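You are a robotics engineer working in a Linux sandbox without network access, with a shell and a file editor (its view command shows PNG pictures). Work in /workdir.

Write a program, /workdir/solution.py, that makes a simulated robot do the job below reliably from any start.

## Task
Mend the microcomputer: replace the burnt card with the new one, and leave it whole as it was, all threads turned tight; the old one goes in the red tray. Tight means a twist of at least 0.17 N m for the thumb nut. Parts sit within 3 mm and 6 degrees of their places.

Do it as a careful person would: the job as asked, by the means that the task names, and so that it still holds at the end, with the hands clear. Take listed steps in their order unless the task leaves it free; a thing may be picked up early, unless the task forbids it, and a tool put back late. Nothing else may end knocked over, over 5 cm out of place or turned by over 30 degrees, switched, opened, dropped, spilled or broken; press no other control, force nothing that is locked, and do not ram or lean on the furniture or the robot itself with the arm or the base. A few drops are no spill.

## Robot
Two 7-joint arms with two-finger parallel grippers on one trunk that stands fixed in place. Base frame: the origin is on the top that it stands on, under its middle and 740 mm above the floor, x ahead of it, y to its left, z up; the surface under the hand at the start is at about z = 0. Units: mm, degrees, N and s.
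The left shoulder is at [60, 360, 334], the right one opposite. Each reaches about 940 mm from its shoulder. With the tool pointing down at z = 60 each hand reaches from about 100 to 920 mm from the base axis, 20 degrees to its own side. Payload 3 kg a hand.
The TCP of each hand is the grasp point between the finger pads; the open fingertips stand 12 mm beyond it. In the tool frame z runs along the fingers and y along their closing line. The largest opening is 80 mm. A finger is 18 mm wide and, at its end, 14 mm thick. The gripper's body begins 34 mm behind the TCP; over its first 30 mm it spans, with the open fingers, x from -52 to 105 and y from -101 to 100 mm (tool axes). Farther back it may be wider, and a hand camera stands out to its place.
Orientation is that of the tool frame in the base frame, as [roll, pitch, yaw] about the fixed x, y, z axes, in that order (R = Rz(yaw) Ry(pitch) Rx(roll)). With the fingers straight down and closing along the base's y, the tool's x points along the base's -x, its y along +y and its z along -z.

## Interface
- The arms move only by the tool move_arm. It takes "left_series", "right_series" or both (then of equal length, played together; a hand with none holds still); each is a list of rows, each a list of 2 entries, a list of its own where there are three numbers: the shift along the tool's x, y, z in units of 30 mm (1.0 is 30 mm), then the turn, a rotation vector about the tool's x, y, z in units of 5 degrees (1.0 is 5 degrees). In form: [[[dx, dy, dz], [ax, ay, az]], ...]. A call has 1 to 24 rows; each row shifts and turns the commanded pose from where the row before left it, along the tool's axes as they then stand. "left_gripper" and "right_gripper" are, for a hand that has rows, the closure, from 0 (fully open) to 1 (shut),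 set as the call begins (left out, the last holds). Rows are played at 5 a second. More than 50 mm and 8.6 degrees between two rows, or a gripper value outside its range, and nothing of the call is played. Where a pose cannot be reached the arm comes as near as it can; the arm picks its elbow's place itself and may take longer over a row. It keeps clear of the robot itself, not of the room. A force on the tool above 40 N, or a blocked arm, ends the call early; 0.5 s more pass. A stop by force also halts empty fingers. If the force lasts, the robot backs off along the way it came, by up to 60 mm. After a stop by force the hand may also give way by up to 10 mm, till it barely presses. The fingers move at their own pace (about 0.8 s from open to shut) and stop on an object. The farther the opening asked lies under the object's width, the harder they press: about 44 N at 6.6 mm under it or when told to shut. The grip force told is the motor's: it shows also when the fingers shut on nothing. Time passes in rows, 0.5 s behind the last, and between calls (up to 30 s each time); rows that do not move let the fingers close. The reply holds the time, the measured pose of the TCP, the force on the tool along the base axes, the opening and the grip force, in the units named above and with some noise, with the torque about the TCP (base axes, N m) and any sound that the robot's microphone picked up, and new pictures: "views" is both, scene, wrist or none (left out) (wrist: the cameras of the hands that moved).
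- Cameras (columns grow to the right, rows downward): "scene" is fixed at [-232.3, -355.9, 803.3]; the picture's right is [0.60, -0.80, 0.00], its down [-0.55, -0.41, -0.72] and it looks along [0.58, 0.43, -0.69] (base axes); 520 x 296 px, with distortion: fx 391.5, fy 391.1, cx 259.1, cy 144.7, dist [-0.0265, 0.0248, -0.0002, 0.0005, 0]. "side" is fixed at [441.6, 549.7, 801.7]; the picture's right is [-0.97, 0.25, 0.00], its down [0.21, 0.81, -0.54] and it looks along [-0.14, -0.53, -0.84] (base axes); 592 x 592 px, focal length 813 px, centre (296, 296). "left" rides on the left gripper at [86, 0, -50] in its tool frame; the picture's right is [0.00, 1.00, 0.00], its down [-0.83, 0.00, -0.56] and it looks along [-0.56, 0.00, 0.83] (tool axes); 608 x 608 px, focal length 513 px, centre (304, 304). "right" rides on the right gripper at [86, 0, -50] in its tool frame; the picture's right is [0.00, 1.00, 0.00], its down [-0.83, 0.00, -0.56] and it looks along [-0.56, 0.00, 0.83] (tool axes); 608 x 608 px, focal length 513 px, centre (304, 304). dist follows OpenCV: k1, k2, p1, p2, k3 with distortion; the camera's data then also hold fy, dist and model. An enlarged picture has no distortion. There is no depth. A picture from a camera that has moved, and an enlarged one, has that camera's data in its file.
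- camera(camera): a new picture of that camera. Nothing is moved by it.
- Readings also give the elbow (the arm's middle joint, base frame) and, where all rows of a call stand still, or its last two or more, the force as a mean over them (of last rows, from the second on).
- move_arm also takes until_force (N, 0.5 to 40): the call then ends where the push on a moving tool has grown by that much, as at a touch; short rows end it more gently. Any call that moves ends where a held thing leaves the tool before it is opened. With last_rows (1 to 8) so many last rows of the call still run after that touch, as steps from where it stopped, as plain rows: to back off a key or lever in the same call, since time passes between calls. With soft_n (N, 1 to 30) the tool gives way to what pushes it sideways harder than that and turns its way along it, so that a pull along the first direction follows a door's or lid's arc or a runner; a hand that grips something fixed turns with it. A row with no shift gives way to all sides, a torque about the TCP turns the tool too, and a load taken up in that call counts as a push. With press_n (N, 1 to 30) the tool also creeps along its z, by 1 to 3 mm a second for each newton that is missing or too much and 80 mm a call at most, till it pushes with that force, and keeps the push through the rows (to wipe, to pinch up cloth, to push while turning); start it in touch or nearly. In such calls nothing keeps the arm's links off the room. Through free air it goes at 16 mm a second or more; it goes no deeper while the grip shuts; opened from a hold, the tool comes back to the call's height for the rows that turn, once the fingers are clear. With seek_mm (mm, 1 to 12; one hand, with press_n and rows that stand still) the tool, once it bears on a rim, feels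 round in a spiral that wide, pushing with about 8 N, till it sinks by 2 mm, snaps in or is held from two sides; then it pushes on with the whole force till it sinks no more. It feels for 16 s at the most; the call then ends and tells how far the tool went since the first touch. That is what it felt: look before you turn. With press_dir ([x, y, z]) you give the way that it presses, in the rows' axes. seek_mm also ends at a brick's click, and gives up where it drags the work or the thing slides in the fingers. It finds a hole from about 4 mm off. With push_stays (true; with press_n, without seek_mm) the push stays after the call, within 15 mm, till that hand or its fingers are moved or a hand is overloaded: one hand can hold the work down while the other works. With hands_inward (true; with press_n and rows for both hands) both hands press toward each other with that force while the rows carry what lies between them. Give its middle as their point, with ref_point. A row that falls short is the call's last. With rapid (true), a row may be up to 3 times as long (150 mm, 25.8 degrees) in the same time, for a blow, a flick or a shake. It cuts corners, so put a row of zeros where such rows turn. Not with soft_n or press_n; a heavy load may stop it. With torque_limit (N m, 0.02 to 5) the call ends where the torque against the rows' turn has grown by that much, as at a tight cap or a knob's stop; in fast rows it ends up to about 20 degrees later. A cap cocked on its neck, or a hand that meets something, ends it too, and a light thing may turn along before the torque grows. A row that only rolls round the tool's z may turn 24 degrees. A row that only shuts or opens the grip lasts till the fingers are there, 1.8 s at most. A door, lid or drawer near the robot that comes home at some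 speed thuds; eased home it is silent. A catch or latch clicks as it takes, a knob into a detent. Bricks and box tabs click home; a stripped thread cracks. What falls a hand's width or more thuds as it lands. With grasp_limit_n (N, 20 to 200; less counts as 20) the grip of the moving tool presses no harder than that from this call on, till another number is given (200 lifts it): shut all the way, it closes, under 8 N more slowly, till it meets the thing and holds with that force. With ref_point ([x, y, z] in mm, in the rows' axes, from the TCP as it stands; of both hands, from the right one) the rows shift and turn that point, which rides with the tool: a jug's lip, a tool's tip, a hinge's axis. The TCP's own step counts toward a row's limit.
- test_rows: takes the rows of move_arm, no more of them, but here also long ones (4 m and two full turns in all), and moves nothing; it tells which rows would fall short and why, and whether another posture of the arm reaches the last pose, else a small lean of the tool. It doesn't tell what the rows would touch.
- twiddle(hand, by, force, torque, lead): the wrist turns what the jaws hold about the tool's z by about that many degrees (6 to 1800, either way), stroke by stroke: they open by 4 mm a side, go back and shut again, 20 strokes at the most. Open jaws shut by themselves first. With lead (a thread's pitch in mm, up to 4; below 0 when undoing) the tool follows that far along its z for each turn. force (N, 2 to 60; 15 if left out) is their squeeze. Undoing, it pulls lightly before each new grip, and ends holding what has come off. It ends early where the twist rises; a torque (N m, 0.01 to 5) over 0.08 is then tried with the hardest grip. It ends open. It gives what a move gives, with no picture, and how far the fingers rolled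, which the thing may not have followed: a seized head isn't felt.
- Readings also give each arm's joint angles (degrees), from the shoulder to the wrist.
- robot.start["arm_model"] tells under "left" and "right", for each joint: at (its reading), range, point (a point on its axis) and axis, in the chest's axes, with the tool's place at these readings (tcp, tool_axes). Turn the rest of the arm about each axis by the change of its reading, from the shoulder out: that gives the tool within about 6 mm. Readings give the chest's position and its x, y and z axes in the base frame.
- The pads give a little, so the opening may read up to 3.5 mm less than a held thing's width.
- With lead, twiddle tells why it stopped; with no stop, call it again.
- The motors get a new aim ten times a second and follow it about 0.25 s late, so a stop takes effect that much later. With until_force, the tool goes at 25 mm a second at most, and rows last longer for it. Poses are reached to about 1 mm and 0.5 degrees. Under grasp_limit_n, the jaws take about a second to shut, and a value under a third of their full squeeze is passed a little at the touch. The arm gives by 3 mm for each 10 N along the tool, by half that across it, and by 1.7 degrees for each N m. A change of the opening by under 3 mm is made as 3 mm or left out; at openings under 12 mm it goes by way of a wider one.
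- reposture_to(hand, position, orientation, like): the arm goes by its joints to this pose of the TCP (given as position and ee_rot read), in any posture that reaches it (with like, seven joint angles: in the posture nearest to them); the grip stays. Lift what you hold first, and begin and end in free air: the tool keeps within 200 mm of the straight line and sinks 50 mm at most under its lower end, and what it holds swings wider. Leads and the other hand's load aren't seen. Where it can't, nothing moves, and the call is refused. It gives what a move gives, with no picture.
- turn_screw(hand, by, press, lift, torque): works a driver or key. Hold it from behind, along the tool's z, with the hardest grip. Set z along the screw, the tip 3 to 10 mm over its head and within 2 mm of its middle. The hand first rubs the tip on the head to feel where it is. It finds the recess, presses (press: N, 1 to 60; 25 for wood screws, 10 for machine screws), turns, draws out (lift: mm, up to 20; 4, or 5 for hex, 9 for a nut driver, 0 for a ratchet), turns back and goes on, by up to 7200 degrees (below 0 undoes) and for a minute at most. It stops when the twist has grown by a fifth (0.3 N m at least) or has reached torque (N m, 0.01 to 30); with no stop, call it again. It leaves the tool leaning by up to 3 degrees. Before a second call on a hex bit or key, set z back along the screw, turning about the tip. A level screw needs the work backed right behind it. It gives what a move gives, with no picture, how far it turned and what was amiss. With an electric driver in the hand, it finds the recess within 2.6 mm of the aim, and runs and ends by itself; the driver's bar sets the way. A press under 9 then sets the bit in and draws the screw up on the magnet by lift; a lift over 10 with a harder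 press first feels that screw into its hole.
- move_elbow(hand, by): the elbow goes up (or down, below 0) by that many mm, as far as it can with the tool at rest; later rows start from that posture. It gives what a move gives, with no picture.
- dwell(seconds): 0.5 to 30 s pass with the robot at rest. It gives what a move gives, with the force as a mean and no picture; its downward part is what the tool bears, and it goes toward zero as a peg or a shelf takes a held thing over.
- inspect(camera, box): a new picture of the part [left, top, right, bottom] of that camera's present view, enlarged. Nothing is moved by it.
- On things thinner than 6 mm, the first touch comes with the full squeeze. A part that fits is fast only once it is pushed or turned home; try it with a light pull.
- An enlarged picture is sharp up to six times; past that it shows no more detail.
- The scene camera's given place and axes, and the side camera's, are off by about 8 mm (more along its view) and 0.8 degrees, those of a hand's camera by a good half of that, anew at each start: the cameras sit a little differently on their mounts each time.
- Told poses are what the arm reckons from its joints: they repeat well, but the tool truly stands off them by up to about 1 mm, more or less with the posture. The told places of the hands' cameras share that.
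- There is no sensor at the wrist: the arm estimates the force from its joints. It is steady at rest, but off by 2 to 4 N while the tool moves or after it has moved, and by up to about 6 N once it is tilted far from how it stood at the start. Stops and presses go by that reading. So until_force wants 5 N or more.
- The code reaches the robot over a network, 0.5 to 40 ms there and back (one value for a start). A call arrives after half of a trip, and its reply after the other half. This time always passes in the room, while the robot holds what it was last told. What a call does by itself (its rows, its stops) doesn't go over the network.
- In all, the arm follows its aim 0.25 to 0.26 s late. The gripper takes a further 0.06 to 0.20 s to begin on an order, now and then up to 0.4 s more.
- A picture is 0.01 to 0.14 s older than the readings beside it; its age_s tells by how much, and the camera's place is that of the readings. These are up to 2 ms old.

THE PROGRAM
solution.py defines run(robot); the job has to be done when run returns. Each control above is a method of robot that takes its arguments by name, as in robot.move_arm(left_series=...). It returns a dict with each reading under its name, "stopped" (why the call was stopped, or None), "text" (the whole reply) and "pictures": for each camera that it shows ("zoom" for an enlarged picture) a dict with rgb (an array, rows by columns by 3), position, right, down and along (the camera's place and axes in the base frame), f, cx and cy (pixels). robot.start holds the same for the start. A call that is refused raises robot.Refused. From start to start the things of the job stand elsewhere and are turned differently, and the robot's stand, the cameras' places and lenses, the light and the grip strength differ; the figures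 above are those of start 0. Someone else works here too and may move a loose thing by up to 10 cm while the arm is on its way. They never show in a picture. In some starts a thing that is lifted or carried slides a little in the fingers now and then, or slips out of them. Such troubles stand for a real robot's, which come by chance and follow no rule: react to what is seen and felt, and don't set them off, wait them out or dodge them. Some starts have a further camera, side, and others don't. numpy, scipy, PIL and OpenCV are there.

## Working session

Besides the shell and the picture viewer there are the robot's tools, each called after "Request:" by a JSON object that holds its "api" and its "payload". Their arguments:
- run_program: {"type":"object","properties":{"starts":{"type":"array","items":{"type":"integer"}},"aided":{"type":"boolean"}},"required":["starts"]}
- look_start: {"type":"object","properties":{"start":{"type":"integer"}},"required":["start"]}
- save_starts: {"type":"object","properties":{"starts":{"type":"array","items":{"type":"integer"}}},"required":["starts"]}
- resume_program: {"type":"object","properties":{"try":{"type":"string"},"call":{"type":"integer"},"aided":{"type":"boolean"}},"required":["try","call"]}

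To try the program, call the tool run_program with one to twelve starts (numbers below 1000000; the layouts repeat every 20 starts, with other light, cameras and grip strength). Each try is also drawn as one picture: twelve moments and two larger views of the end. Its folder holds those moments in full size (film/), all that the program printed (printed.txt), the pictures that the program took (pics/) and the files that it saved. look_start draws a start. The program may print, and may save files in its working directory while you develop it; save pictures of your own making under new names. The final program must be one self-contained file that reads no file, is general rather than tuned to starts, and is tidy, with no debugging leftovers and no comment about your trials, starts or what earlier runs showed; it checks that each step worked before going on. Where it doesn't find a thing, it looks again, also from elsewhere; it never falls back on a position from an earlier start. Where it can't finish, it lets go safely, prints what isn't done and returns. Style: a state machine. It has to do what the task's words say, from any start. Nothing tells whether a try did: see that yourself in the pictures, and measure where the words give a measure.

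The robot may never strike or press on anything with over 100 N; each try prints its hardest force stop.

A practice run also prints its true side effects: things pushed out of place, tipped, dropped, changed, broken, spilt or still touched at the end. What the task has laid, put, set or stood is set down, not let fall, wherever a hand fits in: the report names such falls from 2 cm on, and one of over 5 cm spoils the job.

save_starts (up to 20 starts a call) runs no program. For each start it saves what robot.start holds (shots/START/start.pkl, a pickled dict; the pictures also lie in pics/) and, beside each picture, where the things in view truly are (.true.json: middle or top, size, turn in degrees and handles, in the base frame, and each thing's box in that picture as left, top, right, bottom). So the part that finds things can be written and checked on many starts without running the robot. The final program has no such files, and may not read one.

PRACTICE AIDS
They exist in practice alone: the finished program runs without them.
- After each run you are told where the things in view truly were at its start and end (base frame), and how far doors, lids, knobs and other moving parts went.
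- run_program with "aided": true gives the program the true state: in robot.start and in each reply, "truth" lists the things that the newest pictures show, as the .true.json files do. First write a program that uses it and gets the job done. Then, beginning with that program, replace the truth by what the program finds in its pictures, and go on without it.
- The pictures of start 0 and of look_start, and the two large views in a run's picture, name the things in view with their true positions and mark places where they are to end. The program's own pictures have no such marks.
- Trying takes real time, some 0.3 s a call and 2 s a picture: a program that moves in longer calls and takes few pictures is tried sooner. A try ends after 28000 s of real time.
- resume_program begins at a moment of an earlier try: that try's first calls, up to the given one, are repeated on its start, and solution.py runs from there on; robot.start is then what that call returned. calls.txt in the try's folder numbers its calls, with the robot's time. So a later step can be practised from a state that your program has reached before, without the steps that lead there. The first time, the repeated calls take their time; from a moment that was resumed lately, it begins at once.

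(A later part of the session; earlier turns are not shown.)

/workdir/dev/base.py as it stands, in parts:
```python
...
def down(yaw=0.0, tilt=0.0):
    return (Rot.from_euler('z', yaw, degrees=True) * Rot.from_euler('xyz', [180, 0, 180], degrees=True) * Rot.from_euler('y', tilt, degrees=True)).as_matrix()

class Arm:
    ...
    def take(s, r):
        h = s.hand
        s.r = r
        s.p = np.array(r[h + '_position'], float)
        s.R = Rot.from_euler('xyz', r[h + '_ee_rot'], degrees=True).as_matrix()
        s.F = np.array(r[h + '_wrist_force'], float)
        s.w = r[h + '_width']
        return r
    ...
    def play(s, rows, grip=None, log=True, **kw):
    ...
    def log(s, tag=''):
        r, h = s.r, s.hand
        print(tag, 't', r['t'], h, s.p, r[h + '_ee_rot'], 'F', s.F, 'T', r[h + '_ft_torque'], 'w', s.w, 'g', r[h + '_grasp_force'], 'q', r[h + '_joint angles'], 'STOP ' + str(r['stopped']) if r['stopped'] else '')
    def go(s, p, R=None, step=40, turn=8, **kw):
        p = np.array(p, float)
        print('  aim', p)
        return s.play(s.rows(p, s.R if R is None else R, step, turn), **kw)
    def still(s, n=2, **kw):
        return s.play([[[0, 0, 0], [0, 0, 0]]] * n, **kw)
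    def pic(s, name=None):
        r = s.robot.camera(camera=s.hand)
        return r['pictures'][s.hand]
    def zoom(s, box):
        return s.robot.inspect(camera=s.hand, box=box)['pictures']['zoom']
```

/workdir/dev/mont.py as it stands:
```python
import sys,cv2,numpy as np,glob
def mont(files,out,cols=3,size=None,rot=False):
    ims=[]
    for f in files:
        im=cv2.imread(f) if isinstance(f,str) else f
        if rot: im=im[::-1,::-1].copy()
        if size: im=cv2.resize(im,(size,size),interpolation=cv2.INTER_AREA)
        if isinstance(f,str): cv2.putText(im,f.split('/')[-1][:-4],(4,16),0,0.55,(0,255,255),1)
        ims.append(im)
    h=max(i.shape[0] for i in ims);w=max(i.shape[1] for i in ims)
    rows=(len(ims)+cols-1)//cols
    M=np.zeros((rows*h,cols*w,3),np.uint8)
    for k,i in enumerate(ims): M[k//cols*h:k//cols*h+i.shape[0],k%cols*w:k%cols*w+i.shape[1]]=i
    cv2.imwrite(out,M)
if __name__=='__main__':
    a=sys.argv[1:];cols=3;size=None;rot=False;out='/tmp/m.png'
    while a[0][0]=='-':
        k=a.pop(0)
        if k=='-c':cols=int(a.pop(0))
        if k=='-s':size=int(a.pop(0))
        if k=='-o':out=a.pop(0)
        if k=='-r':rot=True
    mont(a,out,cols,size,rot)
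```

View /tmp/m1.png

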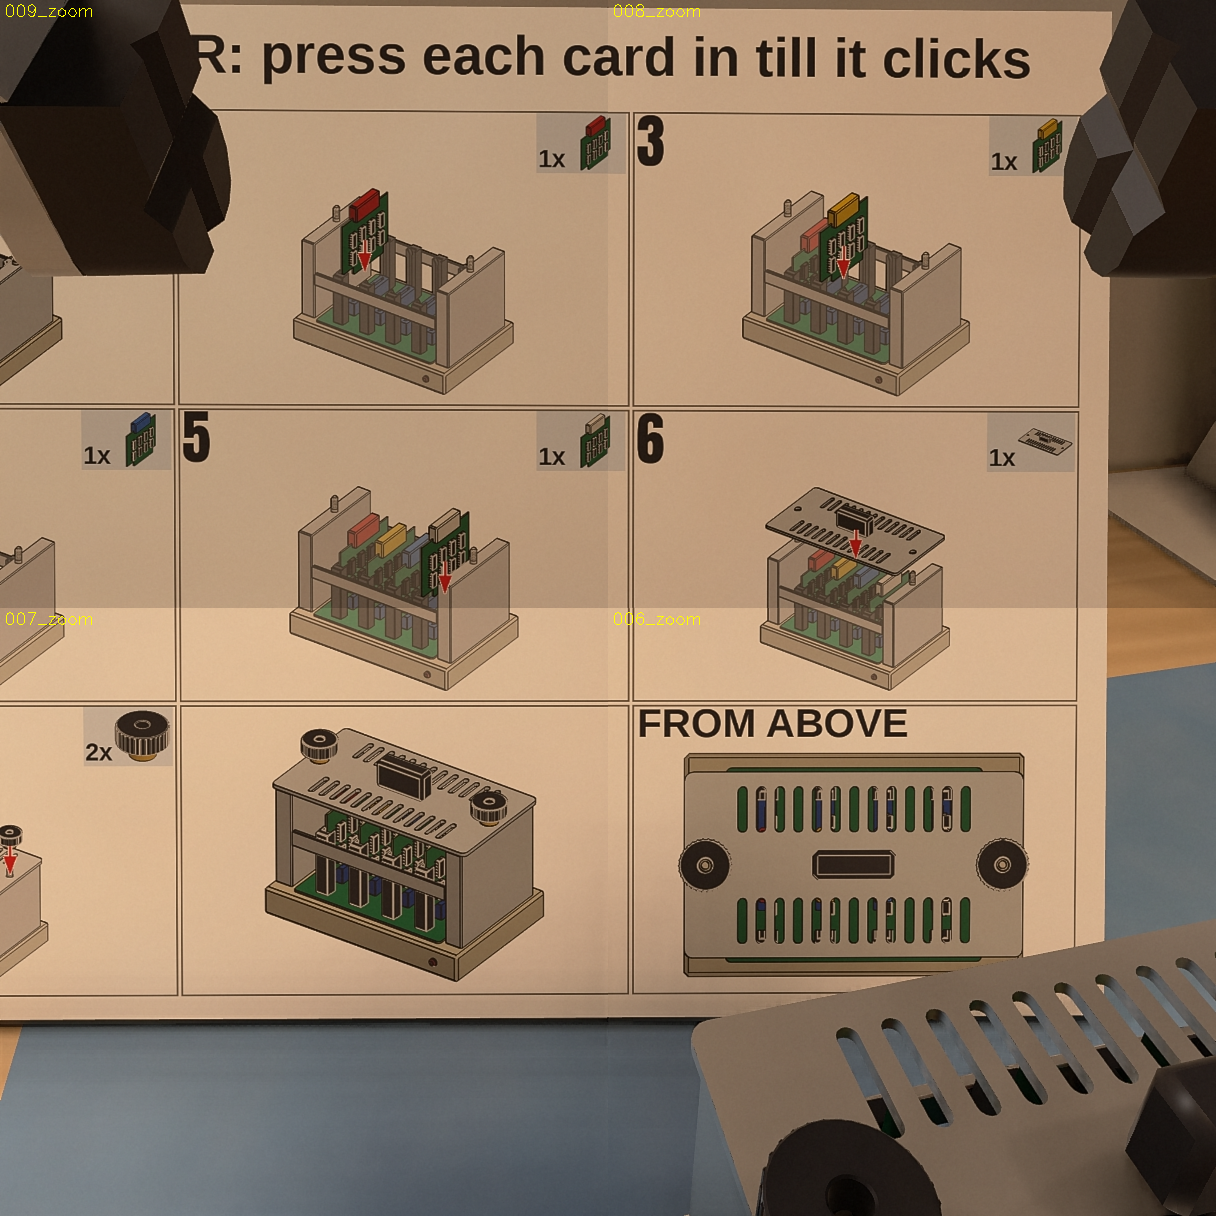

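View /tmp/m.png

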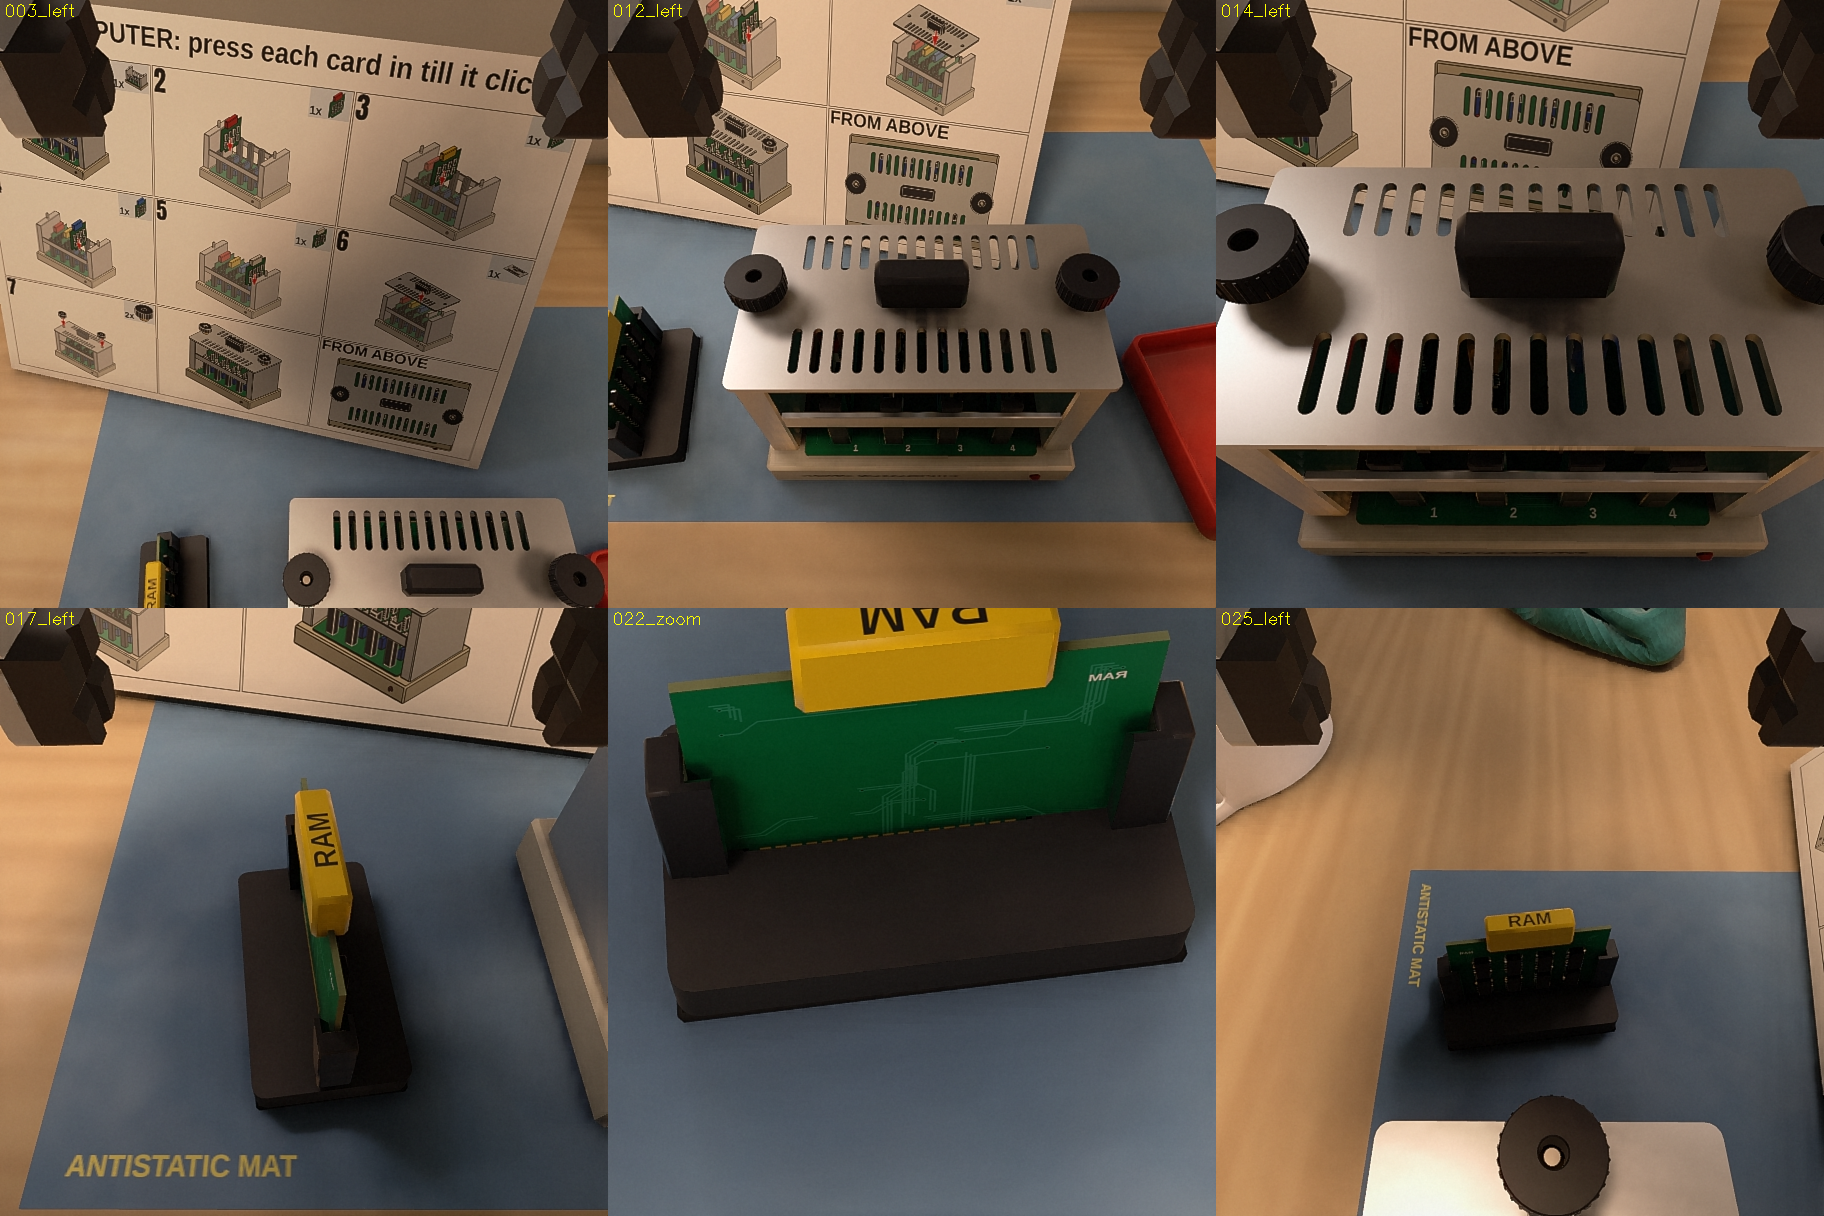

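```bash
cd /workdir/dev; cat > e2.py <<'E'
def short(r):
    print('\n'.join(l for l in r['text'].split('\n') if not l.startswith(('left_', 'right_', 'chest'))))
def run(robot):
    L = Arm(robot, 'left'); A = Arm(robot, 'right')
    L.go([L.p[0], L.p[1], 400]); L.go([400, 420, 400])
    A.go([A.p[0], A.p[1], 400])
    A.go([330, -100, 380], down(0))
    for yaw in (0, 45, -45):
        A.go([280, -10, 230], down(yaw)); A.still(2); A.pic()
    A.go([280, 62, 160], down(0), grip=0.5)
    A.still(2)
    A.pic()
    A.go([280, 62, 121], down(0), step=15)
    A.still(2)
    A.pic()
    L.go([380, 300, 260], down(-70, -30)); L.pic()
    L.go([400, 420, 400], down(0))
    A.still(5, grip=1.0, grasp_limit_n=30)
    A.pic()
    for i in range(3):
        r = A.take(robot.twiddle(hand='right', by=-720, force=25, lead=-0.8)); A.log(); short(r)
        r = robot.camera(camera='right')
        print([t for t in r['truth'] if 'nut' in t['name']] if isinstance(r['truth'], list) else r['truth'])
        print([k for k in A.r])
E
cat base.py e2.py > ../solution.py
```

```text
(no output)
```

Request:
{"api": "run_program", "payload": {"starts": [0], "aided": true}}

```text
start 0: the program ran to its end; ended at 200 s after 30 calls; force stops 0; side effects: cage nut is still touched; picture: runs/003_start0/film.png
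truly, at the start (base frame, mm): cage lid middle [280.0, -10.0, 115.0], turned -90.0 degrees; processor card middle [280.0, 32.0, 66.0], turned -90.0 degrees; new card middle [276.0, 155.0, 41.0], turned -83.0 degrees; program card middle [280.0, -24.0, 66.0], turned -90.0 degrees; serial card middle [280.0, -52.0, 66.0], turned -90.0 degrees; thumb nut middle [280.0, 62.0, 114.0], turned -90.0 degrees; thumb nut middle [280.0, -82.0, 114.0], turned -90.0 degrees; burnt card middle [280.0, 4.0, 66.0], turned -90.0 degrees; red tray top [260.0, -205.0, 4.0], turned 100.0 degrees; leaflet middle [511.0, 106.0, 133.0], turned -103.0 degrees; leaflet middle [640.0, -520.0, 133.0], turned -90.0 degrees; red rig board middle [333.0, -360.0, 11.0], turned -93.0 degrees; rig base middle [355.0, -520.0, 48.0], turned -90.0 degrees; card stand middle [276.0, 155.0, 22.0], turned -83.0 degrees; nylon spacer middle [261.0, -393.0, 8.0], turned -90.0 degrees; nylon spacer middle [257.0, -350.0, 8.0], turned -90.0 degrees
truly, at the end (base frame, mm): cage lid middle [278.0, -9.0, 115.0], turned -89.0 degrees; processor card middle [277.0, 33.0, 66.0], turned -89.0 degrees; new card middle [276.0, 155.0, 41.0], turned -83.0 degrees; program card middle [279.0, -23.0, 66.0], turned -89.0 degrees; serial card middle [279.0, -51.0, 66.0], turned -89.0 degrees; thumb nut middle [276.0, 63.0, 125.0], turned -88.0 degrees; thumb nut middle [280.0, -81.0, 114.0], turned -89.0 degrees; burnt card middle [278.0, 5.0, 66.0], turned -89.0 degrees; red tray top [260.0, -205.0, 4.0], turned 100.0 degrees; card cage middle [278.0, -9.0, 58.0], turned -89.0 degrees; card stand middle [276.0, 155.0, 22.0], turned -83.0 degrees; leaflet middle [511.0, 106.0, 133.0], turned -103.0 degrees; red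 tray middle [260.0, -205.0, 13.0], turned -80.0 degrees; nylon spacer middle [261.0, -307.0, 8.0], turned -90.0 degrees; nylon spacer middle [257.0, -350.0, 8.0], turned -90.0 degrees; red rig board middle [333.0, -360.0, 11.0], turned -93.0 degrees
'tilt': 0, 'foot_top_z': [107.0, 124.0]}, {'name': 'thumb nut', 'centre': [280.0, -81.0, 114.0], 'size': [23.0, 23.0, 17.0], 'yaw': -89.0, 'tilt': 0, 'foot_top_z': [105.0, 122.0]}]
['stopped', 'text', 't', 'left_position', 'left_ee_rot', 'left_wrist_force', 'left_mean force', 'left_ft_torque', 'left_width', 'left_grasp_force', 'left_joint angles', 'left_elbow', 'right_position', 'right_ee_rot', 'right_wrist_force', 'right_mean force', 'right_ft_torque', 'right_width', 'right_grasp_force', 'right_joint angles', 'right_elbow', 'chest position', 'chest axes', 'fingers rolled', 'strokes', 'truth', 'pictures']
 t 139.9 right [276.8  62.9 124.9] [-179.6, -0.7, 1.3] F [-1.9  0.9  0.3] T [-0.11, -0.07, -0.08] w 35.9 g 0.1 q [-1.8, 21.2, 61.0, 140.9, -36.1, 33.1, -92.7] 
t: 139.9
fingers rolled: -720.0
strokes: 6
[{'name': 'thumb nut', 'centre': [277.0, 63.0, 118.0], 'size': [23.0, 23.0, 17.0], 'yaw': -89.0, 'tilt': 0, 'foot_top_z': [109.0, 126.0]}, {'name': 'thumb nut', 'centre': [280.0, -81.0, 114.0], 'size': [23.0, 23.0, 17.0], 'yaw': -89.0, 'tilt': 0, 'foot_top_z': [105.0, 122.0]}]
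['stopped', 'text', 't', 'left_position', 'left_ee_rot', 'left_wrist_force', 'left_mean force', 'left_ft_torque', 'left_width', 'left_grasp_force', 'left_joint angles', 'left_elbow', 'right_position', 'right_ee_rot', 'right_wrist_force', 'right_mean force', 'right_ft_torque', 'right_width', 'right_grasp_force', 'right_joint angles', 'right_elbow', 'chest position', 'chest axes', 'fingers rolled', 'strokes', 'truth', 'pictures']
 t 200.2 right [276.8  62.9 131.6] [-179.3, -1.1, 2.1] F [-0.8 -0.7 -0.6] T [0.0, 0.14, -0.3] w 22.9 g 21.2 q [-0.5, 18.0, 60.2, 141.6, -31.7, 31.9, -96.4] STOP it has come off its thread and is still held
t: 200.2
fingers rolled: -720.0
strokes: 6
stopped: it has come off its thread and is still held
[{'name': 'thumb nut', 'centre': [276.0, 63.0, 125.0], 'size': [23.0, 23.0, 17.0], 'yaw': -88.0, 'tilt': 0, 'foot_top_z': [116.0, 133.0]}, {'name': 'thumb nut', 'centre': [280.0, -81.0, 114.0], 'size': [23.0, 23.0, 17.0], 'yaw': -89.0, 'tilt': 0, 'foot_top_z': [105.0, 122.0]}]
['stopped', 'text', 't', 'left_position', 'left_ee_rot', 'left_wrist_force', 'left_ft_torque', 'left_width', 'left_grasp_force', 'left_joint angles', 'left_elbow', 'right_position', 'right_ee_rot', 'right_wrist_force', 'right_ft_torque', 'right_width', 'right_grasp_force', 'right_joint angles', 'right_elbow', 'chest position', 'chest axes', 'fingers rolled', 'strokes', 'truth', 'pictures']
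```

```bash
cd /workdir/runs; d=$(ls -d * | tail -1); cat $d/printed.txt | cut -c1-420; ls $d/pics/*.png
```

```text
  aim [567.8 220.2 400. ]
 t 1.3 left [567.  220.2 400.7] [180.0, 0.0, 180.0] F [-0.8  1.2 -2.6] T [-0.05, -0.04, -0.07] w 79.9 g 0.0 q [10.1, -6.1, 5.1, 115.4, 0.6, 70.6, 15.0] 
  aim [400. 420. 400.]
 t 3.4 left [400.  419.9 399.6] [180.0, 0.0, 180.0] F [ 2.   1.6 -0.3] T [-0.12, 0.19, 0.05] w 79.9 g 0.0 q [0.5, -39.5, -8.5, 144.7, -5.6, 74.5, -4.6] 
  aim [ 543.1 -358.7  400. ]
 t 4.5 right [ 542.5 -358.6  400. ] [180.0, 0.1, 180.0] F [-1.1 -0.7 -0.9] T [0.1, 0.02, -0.07] w 79.9 g 0.0 q [0.3, -13.7, -0.2, 123.7, 0.0, 70.0, 0.2] 
  aim [ 330. -100.  380.]
 t 6.9 right [ 330.4 -100.2  380.5] [-179.9, 0.0, 180.0] F [-2.1 -0.1 -0.2] T [0.12, -0.34, 0.03] w 79.9 g 0.0 q [16.6, -35.9, 23.2, 142.8, 14.0, 71.4, 31.2] 
  aim [280. -10. 230.]
 t 8.4 right [279.6  -9.7 230.5] [-179.8, 0.0, -180.0] F [ 0.9 -1.1  2. ] T [0.13, 0.13, 0.14] w 79.9 g 0.0 q [18.6, -18.2, 40.4, 150.4, 16.5, 45.1, 45.7] 
 t 9.3 right [279.7  -9.8 230.1] [-180.0, 0.0, -180.0] F [ 0.8 -0.4  0.5] T [0.05, 0.13, 0.13] w 79.9 g 0.1 q [18.6, -18.3, 40.3, 150.5, 16.7, 44.8, 45.5] 
  aim [280. -10. 230.]
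 t 11.1 right [280.2 -10.2 230.5] [179.9, 0.0, -134.8] F [-0.6  0.8 -0.2] T [-0.07, -0.01, 0.01] w 79.9 g 0.0 q [25.9, -16.8, 32.8, 150.8, 13.1, 44.2, 2.9] 
 t 12.0 right [280.2 -10.2 230.5] [179.9, 0.0, -135.1] F [-0.5  0.9 -0.2] T [-0.08, 0.01, 0.01] w 79.9 g 0.1 q [25.8, -16.8, 32.8, 150.8, 13.1, 44.2, 3.1] 
  aim [280. -10. 230.]
 t 14.9 right [280.2 -10.2 229.6] [-179.8, 0.1, 135.0] F [-1.   0.8  0.4] T [0.02, 0.01, -0.11] w 79.9 g 0.0 q [11.9, -20.1, 47.1, 150.2, 20.4, 45.8, 87.7] 
 t 15.8 right [280.2 -10.  229.5] [-179.9, 0.1, 135.2] F [-0.5  0.7  0.7] T [0.03, 0.06, -0.1] w 79.9 g 0.0 q [12.0, -20.1, 47.0, 150.2, 20.4, 45.8, 87.5] 
  aim [280.  62. 160.]
 t 17.6 right [279.8  61.8 160.2] [-179.9, -0.2, -179.8] F [-0.3 -0.4 -1. ] T [0.13, 0.09, 0.09] w 40.0 g 0.0 q [10.9, 7.4, 50.6, 141.8, -10.0, 34.1, 69.4] 
 t 18.5 right [280.   61.5 160.3] [-180.0, -0.2, 179.9] F [0.2 0.3 0. ] T [0.02, 0.16, 0.07] w 40.0 g 0.0 q [10.8, 7.3, 50.7, 141.9, -9.8, 33.9, 69.5] 
  aim [280.  62. 121.]
 t 19.6 right [280.2  62.8 120.7] [179.8, 0.2, 179.9] F [0.4 1.8 0.6] T [-0.28, 0.18, 0.04] w 40.0 g 0.2 q [13.5, 15.5, 46.2, 141.4, -23.2, 29.5, 79.1] 
 t 20.5 right [280.   62.8 121.1] [179.7, 0.2, 179.9] F [0.4 2.6 1.8] T [-0.35, 0.14, -0.03] w 40.0 g 0.1 q [13.5, 15.4, 46.3, 141.5, -23.1, 29.4, 79.1] 
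  aim [380. 300. 260.]
 t 23.0 left [379.7 299.8 259.2] [-180.0, 29.7, 109.9] F [2.3 0.9 0.6] T [-0.06, 0.27, -0.04] w 79.9 g 0.1 q [30.6, -48.0, -37.1, 172.6, 1.5, 37.5, -70.2] 
  aim [400. 420. 400.]
 t 25.6 left [399.8 420.2 400.4] [180.0, 0.1, -179.7] F [-0.5  2.9 -1.3] T [-0.22, -0.05, -0.01] w 79.9 g 0.1 q [-0.8, -39.5, -7.5, 144.7, -5.0, 74.5, -5.0] 
 t 27.7 right [279.8  61.9 121. ] [179.9, 0.2, 179.9] F [-2.5 -1.5  3.2] T [-0.15, 0.21, -0.04] w 22.9 g 26.5 q [13.5, 15.3, 46.3, 141.5, -23.0, 29.6, 79.0] 
 t 78.1 right [278.3  62.5 123.5] [-179.8, -0.6, 0.7] F [-0.5  1.  -0.4] T [0.03, 0.08, -0.13] w 35.9 g 0.2 q [-6.8, 26.1, 65.4, 139.8, -43.2, 36.2, -87.5] 
t: 78.1
fingers rolled: -720.0
strokes: 5
[{'name': 'thumb nut', 'centre': [278.0, 63.0, 116.0], 'size': [23.0, 23.0, 17.0], 'yaw': -89.0, 'tilt': 0, 'foot_top_z': [107.0, 124.0]}, {'name': 'thumb nut', 'centre': [280.0, -81.0, 114.0], 'size': [23.0, 23.0, 17.0], 'yaw': -89.0, 'tilt': 0, 'foot_top_z': [105.0, 122.0]}]
['stopped', 'text', 't', 'left_position', 'left_ee_rot', 'left_wrist_force', 'left_mean force', 'left_ft_torque', 'left_width', 'left_grasp_force', 'left_joint angles', 'left_elbow', 'right_position', 'right_ee_rot', 'right_wrist_force', 'right_mean force', 'right_ft_torque', 'right_width', 'right_grasp_force', 'right_joint angles', 'right_elbow', 'chest position', 'chest axes', 'fingers rolled', 'strokes', 'truth', 
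 t 139.9 right [276.8  62.9 124.9] [-179.6, -0.7, 1.3] F [-1.9  0.9  0.3] T [-0.11, -0.07, -0.08] w 35.9 g 0.1 q [-1.8, 21.2, 61.0, 140.9, -36.1, 33.1, -92.7] 
t: 139.9
fingers rolled: -720.0
strokes: 6
[{'name': 'thumb nut', 'centre': [277.0, 63.0, 118.0], 'size': [23.0, 23.0, 17.0], 'yaw': -89.0, 'tilt': 0, 'foot_top_z': [109.0, 126.0]}, {'name': 'thumb nut', 'centre': [280.0, -81.0, 114.0], 'size': [23.0, 23.0, 17.0], 'yaw': -89.0, 'tilt': 0, 'foot_top_z': [105.0, 122.0]}]
['stopped', 'text', 't', 'left_position', 'left_ee_rot', 'left_wrist_force', 'left_mean force', 'left_ft_torque', 'left_width', 'left_grasp_force', 'left_joint angles', 'left_elbow', 'right_position', 'right_ee_rot', 'right_wrist_force', 'right_mean force', 'right_ft_torque', 'right_width', 'right_grasp_force', 'right_joint angles', 'right_elbow', 'chest position', 'chest axes', 'fingers rolled', 'strokes', 'truth', 
 t 200.2 right [276.8  62.9 131.6] [-179.3, -1.1, 2.1] F [-0.8 -0.7 -0.6] T [0.0, 0.14, -0.3] w 22.9 g 21.2 q [-0.5, 18.0, 60.2, 141.6, -31.7, 31.9, -96.4] STOP it has come off its thread and is still held
t: 200.2
fingers rolled: -720.0
strokes: 6
stopped: it has come off its thread and is still held
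[{'name': 'thumb nut', 'centre': [276.0, 63.0, 125.0], 'size': [23.0, 23.0, 17.0], 'yaw': -88.0, 'tilt': 0, 'foot_top_z': [116.0, 133.0]}, {'name': 'thumb nut', 'centre': [280.0, -81.0, 114.0], 'size': [23.0, 23.0, 17.0], 'yaw': -89.0, 'tilt': 0, 'foot_top_z': [105.0, 122.0]}]
['stopped', 'text', 't', 'left_position', 'left_ee_rot', 'left_wrist_force', 'left_ft_torque', 'left_width', 'left_grasp_force', 'left_joint angles', 'left_elbow', 'right_position', 'right_ee_rot', 'right_wrist_force', 'right_ft_torque', 'right_width', 'right_grasp_force', 'right_joint angles', 'right_elbow', 'chest position', 'chest axes', 'fingers rolled', 'strokes', 'truth', 'pictures']
003_start0/pics/000_left.png
003_start0/pics/000_right.png
003_start0/pics/000_scene.png
003_start0/pics/000_side.png
003_start0/pics/008_right.png
003_start0/pics/012_right.png
003_start0/pics/015_right.png
003_start0/pics/019_right.png
003_start0/pics/022_right.png
003_start0/pics/025_left.png
003_start0/pics/028_right.png
003_start0/pics/031_right.png
003_start0/pics/034_right.png
003_start0/pics/037_right.png
```

```bash
cd /workdir/runs/003_start0/pics; python3 /workdir/dev/mont.py -r 008_right.png 012_right.png 019_right.png 022_right.png 025_left.png 037_right.png
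```

```text
(no output)
```

View /tmp/m.png

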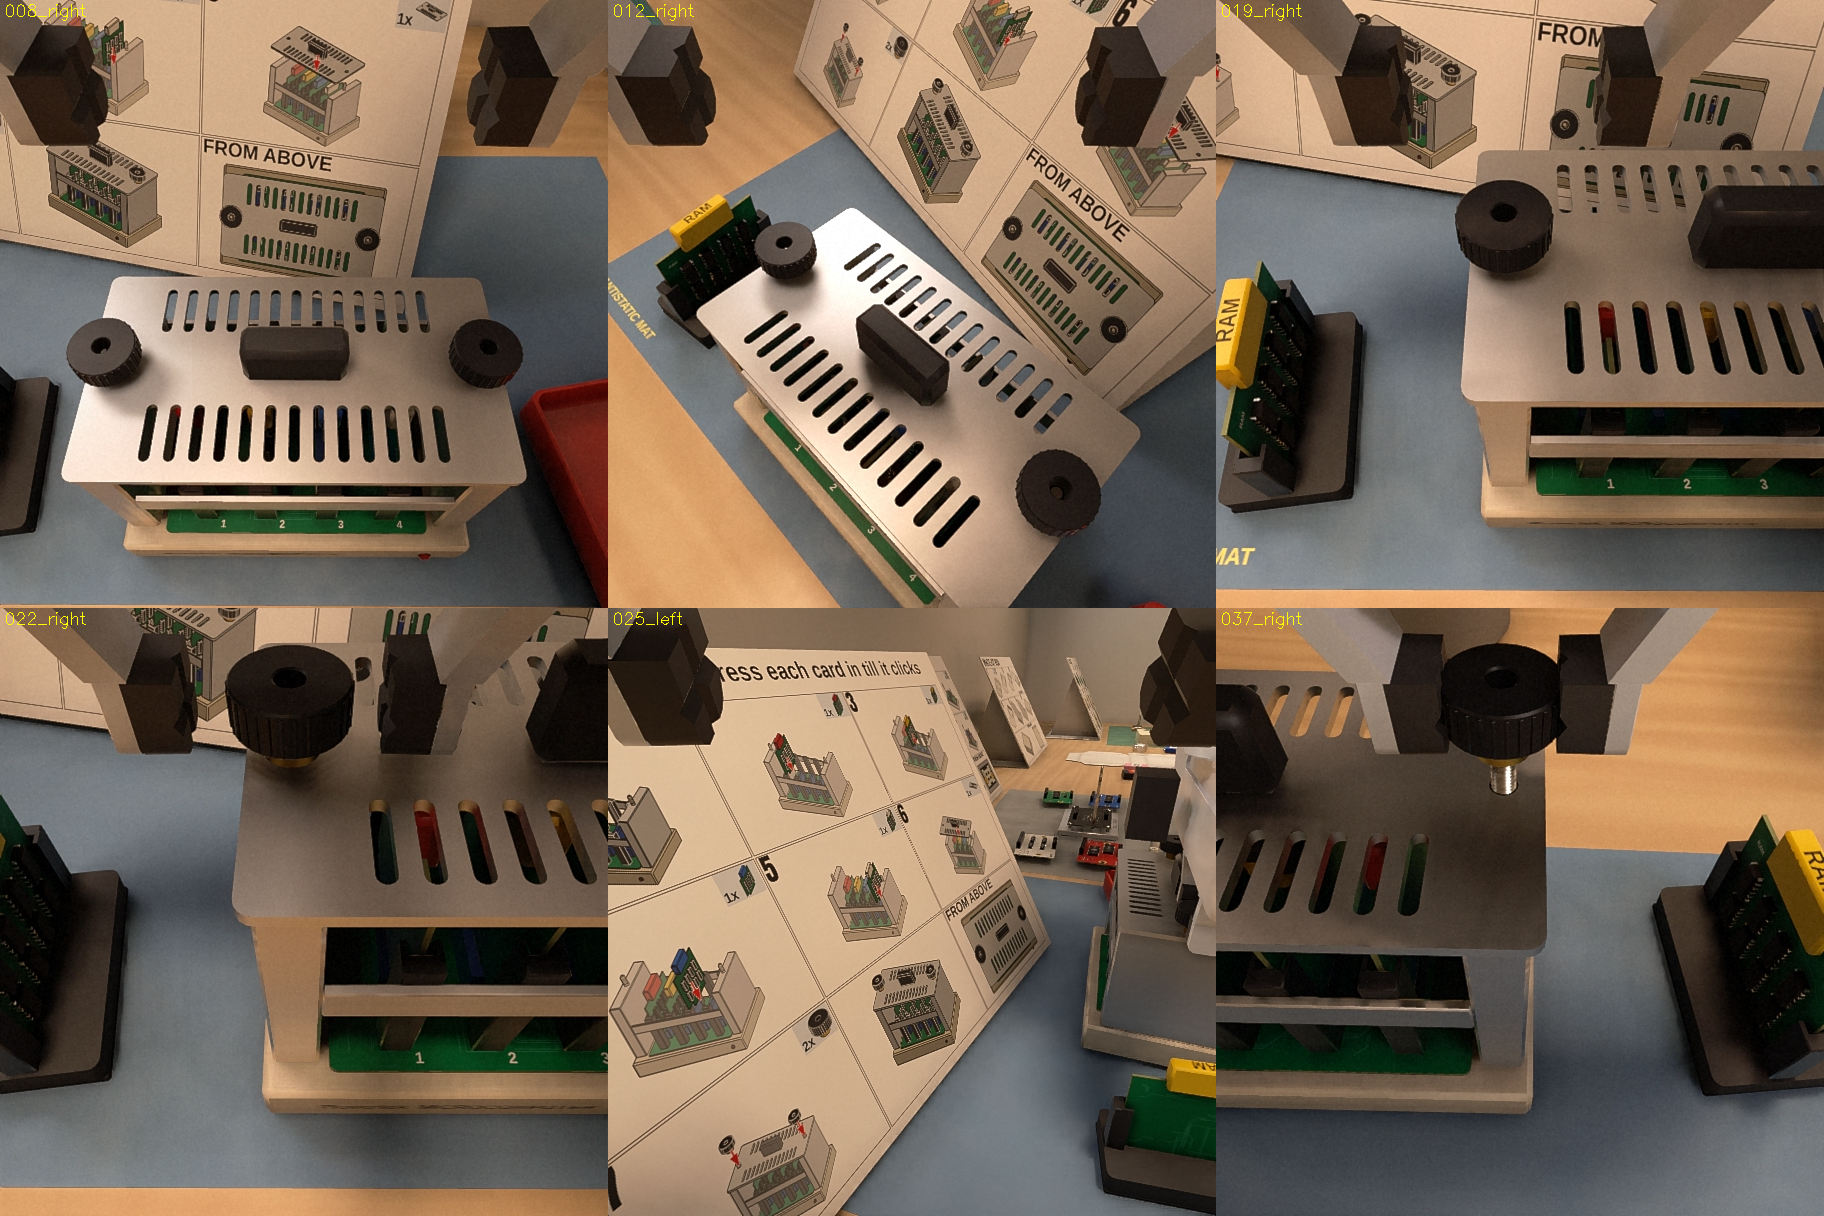

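```bash
cd /workdir/dev; tail -4 ../runs/003_start0/calls.txt; cat > e3.py <<'E'
def short(r):
    print('\n'.join(l for l in r['text'].split('\n') if not l.startswith(('left_', 'right_', 'chest'))))
def tr(robot, cam, *names):
    r = robot.camera(camera=cam)
    for t in r['truth']:
        if any(n in t['name'] for n in names): print('   TRUE', t['name'], t.get('centre'), t.get('yaw'), t.get('tilt'), t.get('foot_top_z'))
    return r['truth']
def roll(A, deg, **kw):
    n = int(np.ceil(abs(deg) / 23.9))
    return A.play([[[0, 0, 0], [0, 0, deg / n / 5]]] * n, **kw)
def run(robot):
    L = Arm(robot, 'left'); A = Arm(robot, 'right')
    A.go(A.p + [0, 0, 40], step=15)
    A.zoom([204, 408, 404, 608])
    roll(A, -170)
    for i in range(6):
        A.play([[[0, 0.3 / 30, 0], [0, 0, 0]]])
    A.go([170, 62, 170], down(0))
    A.go([200, 262, 170], down(-30))
    A.go([300, 290, 40], down(0))
    A.go([300, 290, 10], step=5, until_force=5); short(A.r)
    tr(robot, 'right', 'nut')
    A.still(3, grip=0.5)
    A.go(A.p + [0, 0, 50])
    tr(robot, 'right', 'nut')
    A.go([300, 290, 200])
    A.go([280, -81, 200], down(-20))
    A.go([280, -81, 140], down(-20), grip=0.6)
    A.go([280, -81, 120], step=10)
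    A.go([280, -81, 120], step=10)
    roll(A, 100)
    for k in range(10):
        A.go([280, -81, 120 + k * 0.55], down(-120))
        A.still(1, grip=1.0, grasp_limit_n=25)
        roll(A, -200)
        A.go(A.p + [0, 0, 1.5], step=10)
        A.go(A.p + [0, 0, 1.5], step=10)
        tr(robot, 'right', 'nut')
        if A.p[2] > 130 and abs(A.F[2]) < 3: break
        A.go(A.p + [0, 0, -3], step=10)
        A.still(1, grip=0.6)
        roll(A, 200)
        if k == 2: break
E
cat base.py e3.py > ../solution.py
```

```text
27 139.9 s twiddle
28 139.9 s camera
29 200.2 s twiddle
30 200.2 s camera
```

Request:
{"api": "resume_program", "payload": {"try": "003_start0", "call": 30, "aided": true}}

```text
start 0: the program ran to its end; ended at 261 s after 52 calls; force stops 0; side effects: cage nut is still touched; picture: runs/004_start0/film.png
truly, at the start (base frame, mm): cage lid middle [280.0, -10.0, 115.0], turned -90.0 degrees; processor card middle [280.0, 32.0, 66.0], turned -90.0 degrees; new card middle [276.0, 155.0, 41.0], turned -83.0 degrees; program card middle [280.0, -24.0, 66.0], turned -90.0 degrees; serial card middle [280.0, -52.0, 66.0], turned -90.0 degrees; thumb nut middle [280.0, 62.0, 114.0], turned -90.0 degrees; thumb nut middle [280.0, -82.0, 114.0], turned -90.0 degrees; burnt card middle [280.0, 4.0, 66.0], turned -90.0 degrees; red tray top [260.0, -205.0, 4.0], turned 100.0 degrees; leaflet middle [511.0, 106.0, 133.0], turned -103.0 degrees; leaflet middle [640.0, -520.0, 133.0], turned -90.0 degrees; red rig board middle [333.0, -360.0, 11.0], turned -93.0 degrees; rig base middle [355.0, -520.0, 48.0], turned -90.0 degrees; card stand middle [276.0, 155.0, 22.0], turned -83.0 degrees; nylon spacer middle [261.0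, -393.0, 8.0], turned -90.0 degrees; nylon spacer middle [257.0, -350.0, 8.0], turned -90.0 degrees
truly, at the end (base frame, mm): cage lid middle [281.0, -26.0, 115.0], turned -129.0 degrees; processor card middle [308.0, 7.0, 66.0], turned -129.0 degrees; new card middle [276.0, 155.0, 41.0], turned -83.0 degrees; program card middle [273.0, -36.0, 66.0], turned -129.0 degrees; serial card middle [255.0, -58.0, 66.0], turned -129.0 degrees; thumb nut middle [265.0, 215.0, 9.0], turned 145.0 degrees; thumb nut middle [237.0, -82.0, 114.0], turned 25.0 degrees; burnt card middle [290.0, -15.0, 66.0], turned -129.0 degrees; red tray top [260.0, -205.0, 4.0], turned 100.0 degrees; card cage middle [282.0, -25.0, 58.0], turned -129.0 degrees; red tray middle [260.0, -205.0, 13.0], turned -80.0 degrees; nylon spacer middle [261.0, -307.0, 8.0], turned -90.0 degrees; card stand middle [276.0, 155.0, 22.0], turned -83.0 degrees; nylon spacer middle [257.0, -350.0, 8.0], turned -90.0 degrees; leaflet middle [511.0, 106.0, 133.0], turned -103.0 degrees; red rig board middle [333.0, -360.0, 11.0], turned -93.0 degrees
8.8] 
  aim [281.7 -77.6 122.3]
 t 243.2 right [281.6 -77.  122.4] [179.6, -0.2, 133.2] F [0.  0.7 0. ] T [-0.22, -0.05, -0.07] w 0.0 g 0.0 q [-51.4, 78.9, 89.1, 156.3, -86.5, 79.1, -208.6] 
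  aim [281.6 -77.  123.9]
 t 243.9 right [282.2 -78.2 124.2] [179.6, -0.1, 133.2] F [-1.   0.2  1.5] T [-0.14, 0.02, -0.06] w 0.0 g 0.1 q [-51.7, 79.5, 89.5, 156.4, -86.5, 79.8, -208.8] 
   TRUE thumb nut [265.0, 215.0, 9.0] 145.0 180 [0.0, 17.0]
   TRUE thumb nut [253.0, -85.0, 114.0] -120.0 0 [105.0, 122.0]
  aim [282.2 -78.2 121.2]
 t 244.7 right [281.7 -77.3 121.4] [179.6, -0.2, 133.2] F [-0.3 -0.2  1.9] T [0.06, 0.06, 0.13] w 0.0 g 0.1 q [-51.4, 79.4, 88.9, 156.3, -86.9, 79.5, -208.6] 
 t 245.8 right [283.6 -76.9 122.1] [179.5, -0.1, 133.1] F [3.8 3.2 3.4] T [0.15, -0.09, 0.12] w 31.4 g 0.0 q [-51.3, 79.4, 89.0, 156.1, -86.9, 79.6, -208.7] 
 t 248.2 right [283.3 -77.7 121.6] [-179.6, 0.2, -67.3] F [ 3.1 -1.   1. ] T [-0.04, -0.04, 0.06] w 31.4 g 0.1 q [-51.3, 74.0, 89.0, 156.3, -84.7, 74.8, -8.5] 
  aim [280.  -81.  121.1]
 t 251.9 right [278.6 -80.6 120.8] [-179.7, 0.2, 60.8] F [2.1 0.8 0. ] T [0.01, 0.24, -0.04] w 31.8 g 0.0 q [-51.7, 78.1, 89.0, 156.7, -85.8, 78.6, -136.4] 
 t 253.8 right [278.2 -81.2 121. ] [-179.9, 0.2, 60.8] F [1.  0.1 0.5] T [0.08, 0.18, -0.1] w 0.0 g 8.7 q [-51.8, 77.9, 89.0, 156.9, -85.9, 78.6, -136.3] 
 t 255.5 right [278.1 -81.1 120.9] [-179.8, 0.0, 133.6] F [ 0.6 -0.3  0.3] T [0.02, 0.04, -0.04] w 0.0 g 8.3 q [-52.0, 89.3, 88.8, 156.8, -90.6, 88.9, -208.8] 
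  aim [278.1 -81.1 122.4]
 t 256.2 right [278.  -80.9 122.6] [-179.9, 0.0, 133.6] F [ 1.7  0.  -0.7] T [-0.04, 0.32, -0.07] w 0.0 g 8.5 q [-52.0, 87.5, 89.2, 156.8, -89.6, 87.4, -208.8] 
  aim [278.  -80.9 124.1]
 t 256.9 right [278.1 -81.  123.9] [-179.9, -0.1, 133.6] F [1.5 0.8 0.9] T [-0.04, 0.33, -0.15] w 0.0 g 7.7 q [-52.0, 86.3, 89.5, 156.8, -88.9, 86.4, -208.8] 
   TRUE thumb nut [265.0, 215.0, 9.0] 145.0 180 [0.0, 17.0]
   TRUE thumb nut [241.0, -83.0, 114.0] -106.0 0 [106.0, 123.0]
  aim [278.1 -81.  120.9]
 t 257.6 right [278.  -80.9 121. ] [-179.8, 0.0, 133.6] F [-0.5 -1.1 -0.1] T [0.22, 0.12, 0.06] w 0.0 g 8.9 q [-51.8, 84.9, 89.0, 156.8, -88.8, 85.0, -208.7] 
 t 258.8 right [278.  -80.9 121. ] [-179.8, 0.0, 133.6] F [-0.5 -1.1 -0.1] T [0.22, 0.11, 0.06] w 31.8 g 0.1 q [-51.8, 84.9, 89.0, 156.8, -88.8, 85.0, -208.7] 
 t 261.2 right [278.9 -81.3 121.1] [179.8, 0.0, -66.9] F [ 1.2 -1.9 -1. ] T [-0.1, 0.02, 0.1] w 31.8 g 0.1 q [-51.8, 75.5, 89.1, 156.8, -84.8, 76.4, -8.8]
```

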